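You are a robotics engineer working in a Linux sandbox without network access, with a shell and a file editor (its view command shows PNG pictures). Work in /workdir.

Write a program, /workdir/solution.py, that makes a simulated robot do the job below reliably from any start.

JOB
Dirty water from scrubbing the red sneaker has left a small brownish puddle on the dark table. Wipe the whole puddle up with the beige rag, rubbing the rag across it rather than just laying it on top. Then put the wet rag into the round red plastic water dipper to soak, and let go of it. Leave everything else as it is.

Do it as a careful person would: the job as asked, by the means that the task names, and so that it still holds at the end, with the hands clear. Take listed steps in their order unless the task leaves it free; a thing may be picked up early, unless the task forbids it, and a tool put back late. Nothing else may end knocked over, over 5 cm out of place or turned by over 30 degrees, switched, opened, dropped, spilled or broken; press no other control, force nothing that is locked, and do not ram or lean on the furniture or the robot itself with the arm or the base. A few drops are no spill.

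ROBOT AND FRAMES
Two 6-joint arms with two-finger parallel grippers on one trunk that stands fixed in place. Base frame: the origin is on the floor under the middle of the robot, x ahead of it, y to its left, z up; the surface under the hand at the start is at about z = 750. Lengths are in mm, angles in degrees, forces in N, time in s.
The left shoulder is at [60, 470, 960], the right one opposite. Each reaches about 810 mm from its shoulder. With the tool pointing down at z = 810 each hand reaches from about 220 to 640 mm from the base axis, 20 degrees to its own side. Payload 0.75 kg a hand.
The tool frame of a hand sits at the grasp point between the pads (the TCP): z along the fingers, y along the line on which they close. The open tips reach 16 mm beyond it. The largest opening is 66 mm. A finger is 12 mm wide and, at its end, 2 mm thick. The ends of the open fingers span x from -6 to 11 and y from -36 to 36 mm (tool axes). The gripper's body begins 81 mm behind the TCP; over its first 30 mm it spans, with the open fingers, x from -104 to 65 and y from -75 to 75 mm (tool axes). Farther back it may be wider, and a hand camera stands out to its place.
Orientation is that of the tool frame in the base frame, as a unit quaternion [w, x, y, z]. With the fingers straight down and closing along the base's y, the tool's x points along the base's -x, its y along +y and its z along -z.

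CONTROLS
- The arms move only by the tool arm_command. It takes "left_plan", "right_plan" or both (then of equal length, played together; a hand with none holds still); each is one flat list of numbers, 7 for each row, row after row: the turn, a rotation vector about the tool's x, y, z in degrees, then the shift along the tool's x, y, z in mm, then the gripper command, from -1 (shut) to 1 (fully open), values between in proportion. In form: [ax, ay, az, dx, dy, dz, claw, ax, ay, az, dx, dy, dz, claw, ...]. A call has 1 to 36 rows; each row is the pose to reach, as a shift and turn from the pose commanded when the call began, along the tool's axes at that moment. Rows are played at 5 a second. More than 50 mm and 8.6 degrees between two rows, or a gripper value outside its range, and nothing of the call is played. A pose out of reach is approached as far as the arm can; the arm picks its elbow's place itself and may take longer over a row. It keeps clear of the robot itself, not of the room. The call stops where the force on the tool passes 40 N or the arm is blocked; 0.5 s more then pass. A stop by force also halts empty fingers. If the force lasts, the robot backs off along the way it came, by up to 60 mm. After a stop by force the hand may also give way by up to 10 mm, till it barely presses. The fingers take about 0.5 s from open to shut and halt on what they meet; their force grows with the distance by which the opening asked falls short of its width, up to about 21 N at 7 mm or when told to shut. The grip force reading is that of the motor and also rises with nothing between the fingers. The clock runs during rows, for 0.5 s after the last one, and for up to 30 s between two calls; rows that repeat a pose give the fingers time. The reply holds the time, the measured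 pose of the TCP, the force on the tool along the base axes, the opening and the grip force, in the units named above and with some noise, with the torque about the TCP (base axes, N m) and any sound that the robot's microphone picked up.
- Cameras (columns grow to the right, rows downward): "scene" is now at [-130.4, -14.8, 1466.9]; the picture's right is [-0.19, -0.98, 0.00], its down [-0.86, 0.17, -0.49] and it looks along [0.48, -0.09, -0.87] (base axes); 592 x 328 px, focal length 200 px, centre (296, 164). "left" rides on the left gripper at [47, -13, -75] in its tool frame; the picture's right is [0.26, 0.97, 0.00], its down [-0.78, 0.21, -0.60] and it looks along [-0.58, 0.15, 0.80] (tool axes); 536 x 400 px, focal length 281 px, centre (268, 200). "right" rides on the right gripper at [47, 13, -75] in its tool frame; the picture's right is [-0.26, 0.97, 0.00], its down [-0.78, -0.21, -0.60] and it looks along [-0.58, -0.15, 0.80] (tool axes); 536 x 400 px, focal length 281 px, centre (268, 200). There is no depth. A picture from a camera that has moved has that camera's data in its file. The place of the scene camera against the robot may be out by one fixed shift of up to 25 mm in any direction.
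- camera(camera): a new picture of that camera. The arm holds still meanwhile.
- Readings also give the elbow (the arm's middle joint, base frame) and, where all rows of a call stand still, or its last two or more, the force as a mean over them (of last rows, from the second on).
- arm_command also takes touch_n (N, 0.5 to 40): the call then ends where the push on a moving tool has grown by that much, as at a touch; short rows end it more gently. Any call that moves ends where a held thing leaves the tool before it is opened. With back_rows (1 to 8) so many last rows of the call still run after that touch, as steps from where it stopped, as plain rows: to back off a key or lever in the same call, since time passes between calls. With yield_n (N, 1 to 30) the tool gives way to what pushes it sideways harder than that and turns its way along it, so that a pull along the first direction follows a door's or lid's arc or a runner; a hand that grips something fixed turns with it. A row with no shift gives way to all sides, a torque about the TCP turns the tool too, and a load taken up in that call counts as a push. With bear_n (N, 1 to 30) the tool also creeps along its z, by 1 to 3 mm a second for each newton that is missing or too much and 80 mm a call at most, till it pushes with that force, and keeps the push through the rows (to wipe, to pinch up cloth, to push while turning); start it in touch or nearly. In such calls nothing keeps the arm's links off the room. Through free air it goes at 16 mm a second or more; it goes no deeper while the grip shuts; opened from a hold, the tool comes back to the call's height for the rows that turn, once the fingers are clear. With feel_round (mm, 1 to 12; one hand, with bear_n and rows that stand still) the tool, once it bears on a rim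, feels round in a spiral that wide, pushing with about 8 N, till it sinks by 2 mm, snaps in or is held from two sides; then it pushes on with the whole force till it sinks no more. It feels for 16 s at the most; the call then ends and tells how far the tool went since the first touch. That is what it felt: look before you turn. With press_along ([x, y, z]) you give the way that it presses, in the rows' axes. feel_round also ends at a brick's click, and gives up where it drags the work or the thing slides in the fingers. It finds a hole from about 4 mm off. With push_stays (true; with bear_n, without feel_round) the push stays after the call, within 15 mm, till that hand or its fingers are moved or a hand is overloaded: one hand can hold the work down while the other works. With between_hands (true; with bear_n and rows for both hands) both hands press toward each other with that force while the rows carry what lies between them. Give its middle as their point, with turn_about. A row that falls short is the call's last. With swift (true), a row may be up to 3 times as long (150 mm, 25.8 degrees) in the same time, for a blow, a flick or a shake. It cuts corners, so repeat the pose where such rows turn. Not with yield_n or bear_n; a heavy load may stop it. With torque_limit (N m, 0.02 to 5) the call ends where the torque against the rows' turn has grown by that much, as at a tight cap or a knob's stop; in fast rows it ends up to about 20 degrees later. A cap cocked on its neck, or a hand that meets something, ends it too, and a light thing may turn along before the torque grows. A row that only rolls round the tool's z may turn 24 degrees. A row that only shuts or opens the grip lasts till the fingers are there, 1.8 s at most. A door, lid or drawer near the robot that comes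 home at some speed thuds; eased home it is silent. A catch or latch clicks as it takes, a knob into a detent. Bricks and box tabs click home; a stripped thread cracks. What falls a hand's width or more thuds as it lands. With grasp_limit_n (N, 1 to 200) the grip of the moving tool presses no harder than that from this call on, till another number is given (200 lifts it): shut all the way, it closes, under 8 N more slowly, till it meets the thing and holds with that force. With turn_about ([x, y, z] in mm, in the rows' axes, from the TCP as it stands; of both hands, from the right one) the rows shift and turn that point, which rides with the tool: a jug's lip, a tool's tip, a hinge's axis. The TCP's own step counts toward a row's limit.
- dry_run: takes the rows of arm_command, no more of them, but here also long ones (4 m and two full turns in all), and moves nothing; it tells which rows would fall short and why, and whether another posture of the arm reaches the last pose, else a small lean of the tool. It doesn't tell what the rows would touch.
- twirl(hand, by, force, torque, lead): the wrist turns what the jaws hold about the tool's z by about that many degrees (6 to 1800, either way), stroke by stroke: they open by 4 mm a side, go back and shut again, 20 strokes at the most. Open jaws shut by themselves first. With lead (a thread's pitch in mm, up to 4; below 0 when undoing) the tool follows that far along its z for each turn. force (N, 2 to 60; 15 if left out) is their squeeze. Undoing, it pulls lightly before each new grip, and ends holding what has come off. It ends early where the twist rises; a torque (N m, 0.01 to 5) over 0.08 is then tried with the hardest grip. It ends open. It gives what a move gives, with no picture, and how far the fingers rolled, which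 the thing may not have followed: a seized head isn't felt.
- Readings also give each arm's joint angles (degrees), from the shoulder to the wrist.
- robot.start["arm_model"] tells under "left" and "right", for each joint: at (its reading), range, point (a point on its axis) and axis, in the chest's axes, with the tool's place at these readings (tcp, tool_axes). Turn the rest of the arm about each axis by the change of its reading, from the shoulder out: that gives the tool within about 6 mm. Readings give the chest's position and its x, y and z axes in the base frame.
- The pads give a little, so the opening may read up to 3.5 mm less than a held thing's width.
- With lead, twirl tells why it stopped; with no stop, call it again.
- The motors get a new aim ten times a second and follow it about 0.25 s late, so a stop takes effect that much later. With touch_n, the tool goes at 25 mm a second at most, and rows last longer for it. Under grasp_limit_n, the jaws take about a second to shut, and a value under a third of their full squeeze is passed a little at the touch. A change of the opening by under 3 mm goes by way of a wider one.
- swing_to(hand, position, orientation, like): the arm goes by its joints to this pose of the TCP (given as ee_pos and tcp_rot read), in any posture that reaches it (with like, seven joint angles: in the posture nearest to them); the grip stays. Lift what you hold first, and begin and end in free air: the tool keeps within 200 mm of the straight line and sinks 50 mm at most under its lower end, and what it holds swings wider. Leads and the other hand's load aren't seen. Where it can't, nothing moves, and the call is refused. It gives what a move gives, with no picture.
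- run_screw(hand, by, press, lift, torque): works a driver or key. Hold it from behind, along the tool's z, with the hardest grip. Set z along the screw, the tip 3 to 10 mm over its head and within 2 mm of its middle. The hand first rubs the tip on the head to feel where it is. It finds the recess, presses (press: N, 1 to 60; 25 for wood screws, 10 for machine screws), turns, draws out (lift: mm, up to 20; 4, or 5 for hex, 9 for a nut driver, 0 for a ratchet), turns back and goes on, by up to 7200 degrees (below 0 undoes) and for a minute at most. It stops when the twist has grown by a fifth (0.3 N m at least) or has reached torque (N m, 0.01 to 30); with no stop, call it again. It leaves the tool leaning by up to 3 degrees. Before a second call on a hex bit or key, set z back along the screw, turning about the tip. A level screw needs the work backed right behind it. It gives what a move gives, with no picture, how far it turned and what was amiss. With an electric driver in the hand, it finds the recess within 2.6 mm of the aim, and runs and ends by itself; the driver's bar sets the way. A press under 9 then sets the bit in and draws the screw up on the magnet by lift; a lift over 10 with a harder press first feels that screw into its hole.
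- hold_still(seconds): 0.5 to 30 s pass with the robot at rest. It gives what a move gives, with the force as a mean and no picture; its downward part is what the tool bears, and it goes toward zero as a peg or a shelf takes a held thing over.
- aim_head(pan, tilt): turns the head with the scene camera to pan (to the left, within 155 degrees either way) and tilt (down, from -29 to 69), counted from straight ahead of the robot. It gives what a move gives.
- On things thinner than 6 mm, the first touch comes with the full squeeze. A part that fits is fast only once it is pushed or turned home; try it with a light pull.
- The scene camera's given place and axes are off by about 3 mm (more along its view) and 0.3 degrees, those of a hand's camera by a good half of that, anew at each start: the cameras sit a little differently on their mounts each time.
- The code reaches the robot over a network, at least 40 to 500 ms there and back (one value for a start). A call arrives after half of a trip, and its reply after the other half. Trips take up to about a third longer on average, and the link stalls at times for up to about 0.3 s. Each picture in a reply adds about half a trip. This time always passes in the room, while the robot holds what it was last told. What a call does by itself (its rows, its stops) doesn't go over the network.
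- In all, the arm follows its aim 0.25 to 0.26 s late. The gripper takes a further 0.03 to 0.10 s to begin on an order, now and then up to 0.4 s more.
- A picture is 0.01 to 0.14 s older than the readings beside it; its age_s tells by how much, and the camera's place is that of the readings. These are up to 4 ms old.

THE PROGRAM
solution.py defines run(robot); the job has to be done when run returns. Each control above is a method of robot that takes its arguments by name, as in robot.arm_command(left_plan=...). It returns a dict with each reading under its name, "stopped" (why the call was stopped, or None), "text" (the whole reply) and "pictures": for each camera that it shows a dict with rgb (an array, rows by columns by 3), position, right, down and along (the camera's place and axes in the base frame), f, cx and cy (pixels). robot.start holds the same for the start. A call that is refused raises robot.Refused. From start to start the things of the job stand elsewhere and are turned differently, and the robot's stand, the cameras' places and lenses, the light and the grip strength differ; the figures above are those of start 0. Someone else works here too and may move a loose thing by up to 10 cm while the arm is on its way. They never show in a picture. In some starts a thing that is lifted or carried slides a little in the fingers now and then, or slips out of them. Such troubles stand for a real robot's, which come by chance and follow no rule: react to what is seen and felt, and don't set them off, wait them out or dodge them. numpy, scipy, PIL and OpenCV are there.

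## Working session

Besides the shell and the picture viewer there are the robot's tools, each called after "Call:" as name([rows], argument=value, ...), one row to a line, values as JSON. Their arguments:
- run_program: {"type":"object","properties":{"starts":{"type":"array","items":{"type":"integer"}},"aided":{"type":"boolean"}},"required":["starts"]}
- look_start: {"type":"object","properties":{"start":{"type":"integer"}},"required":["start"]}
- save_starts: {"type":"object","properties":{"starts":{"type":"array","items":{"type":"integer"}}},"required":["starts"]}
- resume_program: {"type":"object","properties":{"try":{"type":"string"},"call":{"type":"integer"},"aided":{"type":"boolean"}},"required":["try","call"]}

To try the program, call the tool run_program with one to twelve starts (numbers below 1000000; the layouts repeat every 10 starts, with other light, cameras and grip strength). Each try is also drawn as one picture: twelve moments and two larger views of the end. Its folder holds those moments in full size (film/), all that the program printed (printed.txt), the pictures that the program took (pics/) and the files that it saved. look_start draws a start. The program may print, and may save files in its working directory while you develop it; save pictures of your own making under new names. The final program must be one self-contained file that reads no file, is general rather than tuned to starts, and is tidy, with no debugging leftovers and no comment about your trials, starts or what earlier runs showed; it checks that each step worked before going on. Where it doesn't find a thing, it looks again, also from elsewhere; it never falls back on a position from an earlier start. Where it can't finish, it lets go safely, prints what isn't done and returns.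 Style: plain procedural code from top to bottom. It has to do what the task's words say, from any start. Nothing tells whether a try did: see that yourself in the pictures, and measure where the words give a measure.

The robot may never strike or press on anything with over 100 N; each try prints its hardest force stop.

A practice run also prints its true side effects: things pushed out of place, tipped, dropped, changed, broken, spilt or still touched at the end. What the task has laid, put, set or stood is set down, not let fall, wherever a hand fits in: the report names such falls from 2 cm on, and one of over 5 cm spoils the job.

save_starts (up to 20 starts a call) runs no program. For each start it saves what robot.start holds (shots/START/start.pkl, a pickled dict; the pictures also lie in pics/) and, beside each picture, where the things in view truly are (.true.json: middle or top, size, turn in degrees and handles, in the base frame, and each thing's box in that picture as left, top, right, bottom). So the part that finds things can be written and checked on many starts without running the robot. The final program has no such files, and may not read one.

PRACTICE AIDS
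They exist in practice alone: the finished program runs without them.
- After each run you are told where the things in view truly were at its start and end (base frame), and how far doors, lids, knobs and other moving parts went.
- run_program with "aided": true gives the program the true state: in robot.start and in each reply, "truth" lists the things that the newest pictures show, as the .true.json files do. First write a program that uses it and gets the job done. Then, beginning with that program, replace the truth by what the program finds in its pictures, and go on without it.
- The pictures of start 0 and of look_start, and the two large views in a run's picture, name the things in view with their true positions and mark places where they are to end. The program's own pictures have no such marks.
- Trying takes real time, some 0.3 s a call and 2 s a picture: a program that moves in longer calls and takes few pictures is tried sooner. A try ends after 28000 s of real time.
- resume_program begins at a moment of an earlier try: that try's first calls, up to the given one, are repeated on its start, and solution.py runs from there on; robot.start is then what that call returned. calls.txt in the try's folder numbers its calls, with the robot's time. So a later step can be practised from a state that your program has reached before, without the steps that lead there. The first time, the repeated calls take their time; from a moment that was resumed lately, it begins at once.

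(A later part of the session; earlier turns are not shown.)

Call:
run_program(starts=[1030,2041,3052,4063,5074,6085,7096,8107,9118,10129,520135,730141], aided=false)

```text
start 1030: the program ran to its end; ended at 119 s after 71 calls; force stops 0; side effects: none; picture: runs/023_start1030/film.png
truly, at the start (base frame, mm): beige rag middle [342.0, -172.0, 767.0], its own corners [[364.0, -151.0, 752.0], [438.0, -161.0, 760.0], [262.0, -275.0, 759.0], [295.0, -109.0, 753.0]], 41% lying open; red water dipper middle [428.0, 327.0, 812.0], turned -179.0 degrees; black-bristled shoe brush middle [481.0, -131.0, 768.0], turned -108.0 degrees; brass wire brush middle [472.0, -301.0, 760.0], turned -83.0 degrees
truly, at the end (base frame, mm): beige rag middle [497.0, 333.0, 787.0], its own corners [[472.0, 325.0, 760.0], [550.0, 353.0, 756.0], [461.0, 291.0, 781.0], [455.0, 364.0, 758.0]], 18% lying open; red water dipper middle [428.0, 327.0, 812.0], turned -179.0 degrees; right red sneaker middle [435.0, -397.0, 801.0], turned -41.0 degrees; soap pump middle [399.0, -648.0, 912.0], slid to -0.0 (shut 0.0, open 10.0); pump top middle [398.0, -644.0, 823.0], turned -90.0 degrees; blue scrubbing brush middle [289.0, -553.0, 765.0], turned -111.0 degrees; soap pump bottle middle [398.0, -644.0, 813.0], turned -90.0 degrees; clear spray cap middle [492.0, -639.0, 848.0], turned -90.0 degrees; brass wire brush middle [472.0, -301.0, 760.0], turned -83.0 degrees; black detail brush middle [495.0, -324.0, 760.0], turned -85.0 degrees; white spray cap middle [489.0, -682.0, 867.0], turned -102.0 degrees; white cleaner spray middle [492.0, -639.0, 798.0], turned -90.0 degrees
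truly, parts that move: soap pump slides from 0 (shut) to 10 (open) mm: -0 at the start, -0 to -0 on the way, -0 at the end
Done: the puddle is wiped up and the rag is in the dipper.

start 2041: the program ran to its end; ended at 81 s after 52 calls; force stops 0; side effects: none; picture: runs/023_start2041/film.png
truly, at the start (base frame, mm): beige rag middle [342.0, -122.0, 767.0], its own corners [[364.0, -101.0, 752.0], [438.0, -111.0, 760.0], [262.0, -225.0, 759.0], [295.0, -59.0, 753.0]], 41% lying open; red water dipper middle [467.0, 283.0, 812.0], turned -98.0 degrees; black-bristled shoe brush middle [481.0, -80.0, 768.0], turned -108.0 degrees; brass wire brush middle [472.0, -251.0, 760.0], turned -83.0 degrees; black detail brush middle [495.0, -274.0, 760.0], turned -85.0 degrees; right red sneaker middle [435.0, -346.0, 801.0], turned -41.0 degrees
truly, at the end (base frame, mm): beige rag middle [468.0, 364.0, 792.0], its own corners [[492.0, 356.0, 757.0], [503.0, 316.0, 757.0], [428.0, 358.0, 767.0], [441.0, 311.0, 778.0]], 17% lying open; red water dipper middle [467.0, 283.0, 812.0], turned -98.0 degrees; soap pump middle [399.0, -598.0, 912.0], slid to -0.0 (shut 0.0, open 10.0); pump top middle [398.0, -594.0, 823.0], turned -90.0 degrees; right red sneaker middle [435.0, -346.0, 801.0], turned -41.0 degrees; blue scrubbing brush middle [289.0, -503.0, 765.0], turned -111.0 degrees; soap pump bottle middle [398.0, -594.0, 813.0], turned -90.0 degrees; white cleaner spray button middle [492.0, -589.0, 856.0], slid to -0.0 (shut 0.0, open 4.0); clear spray cap middle [492.0, -589.0, 848.0], turned -90.0 degrees; white spray cap middle [489.0, -632.0, 867.0], turned -102.0 degrees; white cleaner spray middle [492.0, -589.0, 798.0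], turned -90.0 degrees; brass wire brush middle [472.0, -251.0, 760.0], turned -83.0 degrees; waterproofing spray can middle [489.0, -632.0, 805.0], turned -102.0 degrees; black detail brush middle [495.0, -274.0, 760.0], turned -85.0 degrees; inner lace end middle [597.0, -408.0, 783.0]
truly, parts that move: soap pump slides from 0 (shut) to 10 (open) mm: -0 at the start, -0 to -0 on the way, -0 at the end; white cleaner spray button slides from 0 (shut) to 4 (open) mm: -0 at the start, -0 to -0 on the way, -0 at the end
Done: the puddle is wiped up and the rag is in the dipper.

start 3052: the program ran to its end; ended at 133 s after 71 calls; force stops 0; side effects: none; picture: runs/023_start3052/film.png
truly, at the start (base frame, mm): beige rag middle [342.0, -222.0, 767.0], its own corners [[364.0, -201.0, 752.0], [438.0, -211.0, 760.0], [262.0, -325.0, 759.0], [295.0, -159.0, 753.0]], 41% lying open; red water dipper middle [621.0, 183.0, 812.0], turned -3.0 degrees; black-bristled shoe brush middle [481.0, -180.0, 768.0], turned -108.0 degrees; brass wire brush middle [472.0, -351.0, 760.0], turned -83.0 degrees
truly, at the end (base frame, mm): beige rag middle [550.0, 188.0, 788.0], its own corners [[559.0, 190.0, 756.0], [571.0, 132.0, 847.0], [513.0, 167.0, 757.0], [496.0, 185.0, 758.0]], 17% lying open; red water dipper middle [621.0, 183.0, 812.0], turned -3.0 degrees; right red sneaker middle [435.0, -446.0, 801.0], turned -41.0 degrees; soap pump middle [399.0, -698.0, 912.0], slid to -0.0 (shut 0.0, open 10.0); blue scrubbing brush middle [289.0, -603.0, 765.0], turned -111.0 degrees; pump top middle [398.0, -694.0, 823.0], turned -90.0 degrees; brass wire brush middle [472.0, -351.0, 760.0], turned -83.0 degrees; black detail brush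 middle [495.0, -374.0, 760.0], turned -85.0 degrees; soap pump bottle middle [398.0, -694.0, 813.0], turned -90.0 degrees; clear spray cap middle [492.0, -689.0, 848.0], turned -90.0 degrees; blue-bristled block brush middle [558.0, -367.0, 767.0], turned 170.0 degrees; black polish lid middle [510.0, 660.0, 764.0], turned -80.0 degrees
truly, parts that move: soap pump slides from 0 (shut) to 10 (open) mm: -0 at the start, -0 to -0 on the way, -0 at the end
Done: the puddle is wiped up and the rag is in the dipper.

start 4063: the program ran to its end; ended at 79 s after 51 calls; force stops 0; side effects: none; picture: runs/023_start4063/film.png
truly, at the start (base frame, mm): beige rag middle [342.0, -122.0, 767.0], its own corners [[364.0, -101.0, 752.0], [438.0, -111.0, 760.0], [262.0, -225.0, 759.0], [295.0, -59.0, 753.0]], 41% lying open; red water dipper middle [517.0, 349.0, 812.0], turned 0.0 degrees; black-bristled shoe brush middle [481.0, -81.0, 768.0], turned -108.0 degrees; brass wire brush middle [472.0, -251.0, 760.0], turned -83.0 degrees; black detail brush middle [495.0, -274.0, 760.0], turned -85.0 degrees
truly, at the end (base frame, mm): beige rag middle [445.0, 358.0, 791.0], its own corners [[473.0, 378.0, 760.0], [494.0, 377.0, 783.0], [426.0, 319.0, 763.0], [422.0, 337.0, 778.0]], 18% lying open; red water dipper middle [517.0, 349.0, 812.0], turned 0.0 degrees; soap pump middle [399.0, -598.0, 912.0], slid to -0.0 (shut 0.0, open 10.0); pump top middle [398.0, -594.0, 823.0], turned -90.0 degrees; right red sneaker middle [435.0, -347.0, 801.0], turned -41.0 degrees; blue scrubbing brush middle [289.0, -503.0, 765.0], turned -111.0 degrees; soap pump bottle middle [398.0, -594.0, 813.0], turned -90.0 degrees; clear spray cap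 middle [492.0, -589.0, 848.0], turned -90.0 degrees; white spray cap middle [489.0, -632.0, 867.0], turned -102.0 degrees; white cleaner spray middle [492.0, -589.0, 798.0], turned -90.0 degrees; brass wire brush middle [472.0, -251.0, 760.0], turned -83.0 degrees; black detail brush middle [495.0, -274.0, 760.0], turned -85.0 degrees; waterproofing spray can middle [489.0, -632.0, 805.0], turned -102.0 degrees; inner lace end middle [597.0, -408.0, 783.0]
truly, parts that move: soap pump slides from 0 (shut) to 10 (open) mm: -0 at the start, -0 to -0 on the way, -0 at the end
Done: the puddle is wiped up and the rag is in the dipper.

start 5074: the program ran to its end; ended at 120 s after 70 calls; force stops 0; side effects: none; picture: runs/023_start5074/film.png
truly, at the start (base frame, mm): beige rag middle [342.0, -172.0, 767.0], its own corners [[364.0, -151.0, 752.0], [438.0, -161.0, 760.0], [262.0, -275.0, 759.0], [295.0, -109.0, 753.0]], 41% lying open; red water dipper middle [571.0, 409.0, 812.0], turned 112.0 degrees; black-bristled shoe brush middle [481.0, -130.0, 768.0], turned -108.0 degrees; brass wire brush middle [472.0, -301.0, 760.0], turned -83.0 degrees; black detail brush middle [495.0, -324.0, 760.0], turned -85.0 degrees
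truly, at the end (base frame, mm): beige rag middle [595.0, 358.0, 789.0], its own corners [[557.0, 354.0, 757.0], [645.0, 376.0, 757.0], [578.0, 301.0, 757.0], [572.0, 383.0, 756.0]], 19% lying open; red water dipper middle [571.0, 409.0, 812.0], turned 112.0 degrees; right red sneaker middle [435.0, -396.0, 801.0], turned -41.0 degrees; soap pump middle [399.0, -648.0, 912.0], slid to -0.0 (shut 0.0, open 10.0); pump top middle [398.0, -644.0, 823.0], turned -90.0 degrees; blue scrubbing brush middle [289.0, -553.0, 765.0], turned -111.0 degrees; soap pump bottle middle [398.0, -644.0, 813.0], turned -90.0 degrees; brass wire brush middle [472.0, -301.0, 760.0], turned -83.0 degrees; black detail brush middle [495.0, -324.0, 760.0], turned -85.0 degrees; white spray cap middle [489.0, -682.0, 867.0], turned -102.0 degrees; white cleaner spray middle [492.0, -639.0, 798.0], turned -90.0 degrees; blue-bristled block brush middle [558.0, -317.0, 767.0], turned 170.0 degrees
truly, parts that move: soap pump slides from 0 (shut) to 10 (open) mm: -0 at the start, -0 to -0 on the way, -0 at the end
Done: the puddle is wiped up and the rag is in the dipper.

start 6085: the program ran to its end; ended at 123 s after 74 calls; force stops 0; side effects: none; picture: runs/023_start6085/film.png
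truly, at the start (base frame, mm): beige rag middle [292.0, -222.0, 767.0], its own corners [[314.0, -201.0, 752.0], [388.0, -211.0, 760.0], [212.0, -325.0, 759.0], [245.0, -159.0, 753.0]], 41% lying open; red water dipper middle [391.0, 271.0, 812.0], turned -147.0 degrees; black-bristled shoe brush middle [431.0, -181.0, 768.0], turned -108.0 degrees; brass wire brush middle [422.0, -351.0, 760.0], turned -83.0 degrees; left black boot middle [626.0, -197.0, 835.0], turned 1.0 degrees; black detail brush middle [445.0, -374.0, 760.0], turned -85.0 degrees
truly, at the end (base frame, mm): beige rag middle [440.0, 314.0, 790.0], its own corners [[430.0, 305.0, 757.0], [482.0, 270.0, 756.0], [437.0, 289.0, 778.0], [405.0, 296.0, 756.0]], 18% lying open; red water dipper middle [391.0, 271.0, 812.0], turned -147.0 degrees; right red sneaker middle [385.0, -447.0, 801.0], turned -41.0 degrees; soap pump middle [349.0, -698.0, 912.0], slid to -0.0 (shut 0.0, open 10.0); pump top middle [348.0, -694.0, 823.0], turned -90.0 degrees; blue scrubbing brush middle [239.0, -603.0, 765.0], turned -111.0 degrees; brass wire brush middle [422.0, -351.0, 760.0], turned -83.0 degrees; black detail brush middle [445.0, -374.0, 760.0], turned -85.0 degrees; blue-bristled block brush middle [508.0, -367.0, 767.0], turned 170.0 degrees; clear spray cap middle [442.0, -689.0, 848.0], turned -90.0 degrees; soap pump bottle middle [348.0, -694.0, 813.0], turned -90.0 degrees; black polish lid middle [460.0, 660.0, 764.0], turned -80.0 degrees; inner lace end middle [547.0, -508.0, 783.0]; white spray cap middle [439.0, -732.0, 867.0], turned -102.0 degrees; black-bristled shoe brush middle [431.0, -181.0, 768.0], turned -108.0 degrees; boot lace end middle [597.0, -341.0, 818.0]
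truly, parts that move: soap pump slides from 0 (shut) to 10 (open) mm: -0 at the start, -0 to -0 on the way, -0 at the end
Done: the puddle is wiped up and the rag is in the dipper.

start 7096: the program ran to its end; ended at 136 s after 71 calls; force stops 0; side effects: none; picture: runs/023_start7096/film.png
truly, at the start (base frame, mm): beige rag middle [342.0, -172.0, 767.0], its own corners [[364.0, -151.0, 752.0], [438.0, -161.0, 760.0], [262.0, -275.0, 759.0], [295.0, -109.0, 753.0]], 41% lying open; red water dipper middle [541.0, 186.0, 812.0], turned -92.0 degrees; black-bristled shoe brush middle [481.0, -131.0, 768.0], turned -108.0 degrees; brass wire brush middle [472.0, -301.0, 760.0], turned -83.0 degrees; black detail brush middle [495.0, -324.0, 760.0], turned -85.0 degrees
truly, at the end (base frame, mm): beige rag middle [541.0, 262.0, 786.0], its own corners [[519.0, 210.0, 757.0], [595.0, 256.0, 757.0], [515.0, 280.0, 762.0], [486.0, 240.0, 763.0]], 19% lying open; red water dipper middle [541.0, 186.0, 812.0], turned -92.0 degrees; right red sneaker middle [435.0, -397.0, 801.0], turned -41.0 degrees; soap pump middle [399.0, -648.0, 912.0], slid to -0.0 (shut 0.0, open 10.0); pump top middle [398.0, -644.0, 823.0], turned -90.0 degrees; blue scrubbing brush middle [289.0, -553.0, 765.0], turned -111.0 degrees; soap pump bottle middle [398.0, -644.0, 813.0], turned -90.0 degrees; clear spray cap middle [492.0, -639.0, 848.0], turned -90.0 degrees; brass wire brush middle [472.0, -301.0, 760.0], turned -83.0 degrees; white spray cap middle [489.0, -682.0, 867.0], turned -102.0 degrees; black detail brush middle [495.0, -324.0, 760.0], turned -85.0 degrees; white cleaner spray middle [492.0, -639.0, 798.0], turned -90.0 degrees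; blue-bristled block brush middle [558.0, -317.0, 767.0], turned 170.0 degrees
truly, parts that move: soap pump slides from 0 (shut) to 10 (open) mm: -0 at the start, -0 to -0 on the way, -0 at the end
Done: the puddle is wiped up and the rag is in the dipper.

start 8107: the program ran to its end; ended at 140 s after 72 calls; force stops 0; side effects: none; picture: runs/023_start8107/film.png
truly, at the start (base frame, mm): beige rag middle [342.0, -172.0, 767.0], its own corners [[364.0, -151.0, 752.0], [438.0, -161.0, 760.0], [262.0, -275.0, 759.0], [295.0, -109.0, 753.0]], 41% lying open; red water dipper middle [524.0, 392.0, 812.0], turned 28.0 degrees; black-bristled shoe brush middle [481.0, -131.0, 768.0], turned -108.0 degrees; brass wire brush middle [472.0, -301.0, 760.0], turned -83.0 degrees
truly, at the end (base frame, mm): beige rag middle [460.0, 363.0, 793.0], its own corners [[446.0, 382.0, 757.0], [500.0, 309.0, 807.0], [451.0, 364.0, 756.0], [399.0, 384.0, 863.0]], 20% lying open; red water dipper middle [524.0, 392.0, 812.0], turned 28.0 degrees; right red sneaker middle [435.0, -397.0, 801.0], turned -41.0 degrees; soap pump middle [399.0, -648.0, 912.0], slid to -0.0 (shut 0.0, open 10.0); pump top middle [398.0, -644.0, 823.0], turned -90.0 degrees; blue scrubbing brush middle [289.0, -553.0, 765.0], turned -111.0 degrees; soap pump bottle middle [398.0, -644.0, 813.0], turned -90.0 degrees; clear spray cap middle [492.0, -639.0, 848.0], turned -90.0 degrees; brass wire brush middle [472.0, -301.0, 760.0], turned -83.0 degrees; black detail brush middle [495.0, -324.0, 760.0], turned -85.0 degrees; white spray cap middle [489.0, -682.0, 867.0], turned -102.0 degrees; white cleaner spray middle [492.0, -639.0, 798.0], turned -90.0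 degrees
truly, parts that move: soap pump slides from 0 (shut) to 10 (open) mm: -0 at the start, -0 to -0 on the way, -0 at the end
Done: the puddle is wiped up and the rag is in the dipper.

start 9118: the program ran to its end; ended at 123 s after 72 calls; force stops 0; side effects: none; picture: runs/023_start9118/film.png
truly, at the start (base frame, mm): beige rag middle [342.0, -222.0, 767.0], its own corners [[364.0, -201.0, 752.0], [438.0, -211.0, 760.0], [262.0, -325.0, 759.0], [295.0, -159.0, 753.0]], 41% lying open; red water dipper middle [580.0, 366.0, 812.0], turned 91.0 degrees; black-bristled shoe brush middle [481.0, -181.0, 768.0], turned -108.0 degrees; brass wire brush middle [472.0, -351.0, 760.0], turned -83.0 degrees
truly, at the end (base frame, mm): beige rag middle [577.0, 299.0, 787.0], its own corners [[596.0, 301.0, 757.0], [637.0, 282.0, 756.0], [561.0, 287.0, 758.0], [531.0, 274.0, 756.0]], 19% lying open; red water dipper middle [580.0, 366.0, 812.0], turned 91.0 degrees; right red sneaker middle [435.0, -447.0, 801.0], turned -41.0 degrees; soap pump middle [399.0, -698.0, 912.0], slid to -0.0 (shut 0.0, open 10.0); blue scrubbing brush middle [289.0, -603.0, 765.0], turned -111.0 degrees; pump top middle [398.0, -694.0, 823.0], turned -90.0 degrees; brass wire brush middle [472.0, -351.0, 760.0], turned -83.0 degrees; black detail brush middle [495.0, -374.0, 760.0], turned -85.0 degrees; soap pump bottle middle [398.0, -694.0, 813.0], turned -90.0 degrees; white cleaner spray button middle [492.0, -689.0, 856.0], slid to -0.0 (shut 0.0, open 4.0); clear spray cap middle [492.0, -689.0, 848.0], turned -90.0 degrees; blue-bristled block brush middle [558.0, -367.0, 767.0], turned 170.0 degrees; black polish lid middle [510.0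, 660.0, 764.0], turned -80.0 degrees
truly, parts that move: soap pump slides from 0 (shut) to 10 (open) mm: -0 at the start, -0 to -0 on the way, -0 at the end; white cleaner spray button slides from 0 (shut) to 4 (open) mm: -0 at the start, -0 to -0 on the way, -0 at the end
Done: the puddle is wiped up and the rag is in the dipper.

start 10129: the program ran to its end; ended at 127 s after 73 calls; force stops 0; side effects: none; picture: runs/023_start10129/film.png
truly, at the start (base frame, mm): beige rag middle [342.0, -172.0, 767.0], its own corners [[364.0, -151.0, 752.0], [438.0, -161.0, 760.0], [262.0, -275.0, 759.0], [295.0, -109.0, 753.0]], 41% lying open; red water dipper middle [572.0, 377.0, 812.0], turned 95.0 degrees; black-bristled shoe brush middle [481.0, -131.0, 768.0], turned -108.0 degrees; brass wire brush middle [472.0, -301.0, 760.0], turned -83.0 degrees; black detail brush middle [495.0, -324.0, 760.0], turned -85.0 degrees
truly, at the end (base frame, mm): beige rag middle [589.0, 314.0, 790.0], its own corners [[557.0, 263.0, 770.0], [634.0, 314.0, 757.0], [588.0, 273.0, 757.0], [537.0, 334.0, 757.0]], 19% lying open; red water dipper middle [572.0, 377.0, 812.0], turned 95.0 degrees; right red sneaker middle [435.0, -397.0, 801.0], turned -41.0 degrees; soap pump middle [399.0, -648.0, 912.0], slid to -0.0 (shut 0.0, open 10.0); pump top middle [398.0, -644.0, 823.0], turned -90.0 degrees; blue scrubbing brush middle [289.0, -553.0, 765.0], turned -111.0 degrees; soap pump bottle middle [398.0, -644.0, 813.0], turned -90.0 degrees; clear spray cap middle [492.0, -639.0, 848.0], turned -90.0 degrees; brass wire brush middle [472.0, -301.0, 760.0], turned -83.0 degrees; black detail brush middle [495.0, -324.0, 760.0], turned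 -85.0 degrees; white spray cap middle [489.0, -682.0, 867.0], turned -102.0 degrees; white cleaner spray middle [492.0, -639.0, 798.0], turned -90.0 degrees; blue-bristled block brush middle [558.0, -317.0, 767.0], turned 170.0 degrees
truly, parts that move: soap pump slides from 0 (shut) to 10 (open) mm: -0 at the start, -0 to -0 on the way, -0 at the end
Done: the puddle is wiped up and the rag is in the dipper.

start 520135: the program ran to its end; ended at 121 s after 73 calls; force stops 0; side effects: none; picture: runs/023_start520135/film.png
truly, at the start (base frame, mm): beige rag middle [292.0, -222.0, 767.0], its own corners [[314.0, -201.0, 752.0], [388.0, -211.0, 760.0], [212.0, -325.0, 759.0], [245.0, -159.0, 753.0]], 41% lying open; red water dipper middle [391.0, 271.0, 812.0], turned -147.0 degrees; black-bristled shoe brush middle [431.0, -181.0, 768.0], turned -108.0 degrees; brass wire brush middle [422.0, -351.0, 760.0], turned -83.0 degrees; left black boot middle [626.0, -197.0, 835.0], turned 1.0 degrees; black detail brush middle [445.0, -374.0, 760.0], turned -85.0 degrees
truly, at the end (base frame, mm): beige rag middle [452.0, 314.0, 790.0], its own corners [[466.0, 321.0, 757.0], [502.0, 285.0, 786.0], [392.0, 290.0, 778.0], [407.0, 334.0, 757.0]], 18% lying open; red water dipper middle [391.0, 271.0, 812.0], turned -147.0 degrees; right red sneaker middle [385.0, -447.0, 801.0], turned -41.0 degrees; soap pump middle [349.0, -698.0, 912.0], slid to -0.0 (shut 0.0, open 10.0); pump top middle [348.0, -694.0, 823.0], turned -90.0 degrees; blue scrubbing brush middle [239.0, -603.0, 765.0], turned -111.0 degrees; brass wire brush middle [422.0, -351.0, 760.0], turned -83.0 degrees; black detail brush middle [445.0, -374.0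, 760.0], turned -85.0 degrees; blue-bristled block brush middle [508.0, -367.0, 767.0], turned 170.0 degrees; white cleaner spray button middle [442.0, -689.0, 856.0], slid to -0.0 (shut 0.0, open 4.0); clear spray cap middle [442.0, -689.0, 848.0], turned -90.0 degrees; soap pump bottle middle [348.0, -694.0, 813.0], turned -90.0 degrees; black polish lid middle [460.0, 660.0, 764.0], turned -80.0 degrees; inner lace end middle [547.0, -508.0, 783.0]; black-bristled shoe brush middle [431.0, -181.0, 768.0], turned -108.0 degrees; white spray cap middle [439.0, -732.0, 867.0], turned -102.0 degrees
truly, parts that move: white cleaner spray button slides from 0 (shut) to 4 (open) mm: -0 at the start, -0 to -0 on the way, -0 at the end; soap pump slides from 0 (shut) to 10 (open) mm: -0 at the start, -0 to -0 on the way, -0 at the end
Done: the puddle is wiped up and the rag is in the dipper.

start 730141: the program ran to its end; ended at 89 s after 53 calls; force stops 0; side effects: none; picture: runs/023_start730141/film.png
truly, at the start (base frame, mm): beige rag middle [342.0, -122.0, 767.0], its own corners [[364.0, -101.0, 752.0], [438.0, -111.0, 760.0], [262.0, -225.0, 759.0], [295.0, -59.0, 753.0]], 41% lying open; red water dipper middle [467.0, 283.0, 812.0], turned -98.0 degrees; soap pump middle [399.0, -598.0, 912.0], slid to -0.0 (shut 0.0, open 10.0); pump top middle [398.0, -594.0, 823.0], turned -90.0 degrees; white cleaner spray button middle [492.0, -589.0, 856.0], slid to -0.0 (shut 0.0, open 4.0); clear spray cap middle [492.0, -589.0, 848.0], turned -90.0 degrees; white spray cap middle [489.0, -632.0, 867.0], turned -102.0 degrees; right red sneaker middle [435.0, -346.0, 801.0], turned -41.0 degrees; soap pump bottle middle [398.0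, -594.0, 813.0], turned -90.0 degrees; white cleaner spray middle [492.0, -589.0, 798.0], turned -90.0 degrees; blue scrubbing brush middle [289.0, -503.0, 765.0], turned -111.0 degrees; waterproofing spray can middle [489.0, -632.0, 805.0], turned -102.0 degrees; inner lace end middle [597.0, -408.0, 783.0]; outer lace end middle [611.0, -506.0, 788.0]; black detail brush middle [495.0, -274.0, 760.0], turned -85.0 degrees; brass wire brush middle [472.0, -251.0, 760.0], turned -83.0 degrees
truly, at the end (base frame, mm): beige rag middle [478.0, 367.0, 794.0], its own corners [[429.0, 371.0, 757.0], [524.0, 339.0, 757.0], [453.0, 357.0, 757.0], [463.0, 421.0, 862.0]], 17% lying open; red water dipper middle [467.0, 283.0, 812.0], turned -98.0 degrees; soap pump middle [399.0, -598.0, 912.0], slid to -0.0 (shut 0.0, open 10.0); pump top middle [398.0, -594.0, 823.0], turned -90.0 degrees; right red sneaker middle [435.0, -346.0, 801.0], turned -41.0 degrees; blue scrubbing brush middle [289.0, -503.0, 765.0], turned -111.0 degrees; soap pump bottle middle [398.0, -594.0, 813.0], turned -90.0 degrees; white cleaner spray button middle [492.0, -589.0, 856.0], slid to -0.0 (shut 0.0, open 4.0); clear spray cap middle [492.0, -589.0, 848.0], turned -90.0 degrees; white spray cap middle [489.0, -632.0, 867.0], turned -102.0 degrees; white cleaner spray middle [492.0, -589.0, 798.0], turned -90.0 degrees; brass wire brush middle [472.0, -251.0, 760.0], turned -83.0 degrees; black detail brush middle [495.0, -274.0, 760.0], turned -85.0 degrees; waterproofing spray can middle [489.0, -632.0, 805.0], turned -102.0 degrees; inner lace end middle [597.0, -408.0, 783.0]
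truly, parts that move: soap pump slides from 0 (shut) to 10 (open) mm: -0 at the start, -0 to -0 on the way, -0 at the end; white cleaner spray button slides from 0 (shut) to 4 (open) mm: -0 at the start, -0 to -0 on the way, -0 at the end
Done: the puddle is wiped up and the rag is in the dipper.
```

```bash
cd /workdir && cmp main.py solution.py && echo same; cd /workdir/tmp && cat ends.py && python ends.py 023 1; ls /workdir/runs | tail -15
```

```text
same
import sys,glob
from lib import *
ims=[];lab=[]
for d in sorted(glob.glob('/workdir/runs/'+sys.argv[1]+'*')):
    l=sorted(glob.glob(d+'/pics/*_left.png'));s=sorted(glob.glob(d+'/pics/*_scene.png'))
    n=int(sys.argv[2]) if len(sys.argv)>2 else 2
    ims+=[crop(loadpic(s[-1]),(420,130,800),w=220,h=165)]+[loadpic(f)['rgb'] for f in l[-n:]];lab+=[d.split('_')[-1]]+['']*n
ims=[(255*(i/255.)**.75).astype(np.uint8) for i in ims]
sheet(ims,6,size=(280,210),labels=lab)
022_start10
022_start13
022_start15
023_start10129
023_start1030
023_start2041
023_start3052
023_start4063
023_start5074
023_start520135
023_start6085
023_start7096
023_start730141
023_start8107
023_start9118
```

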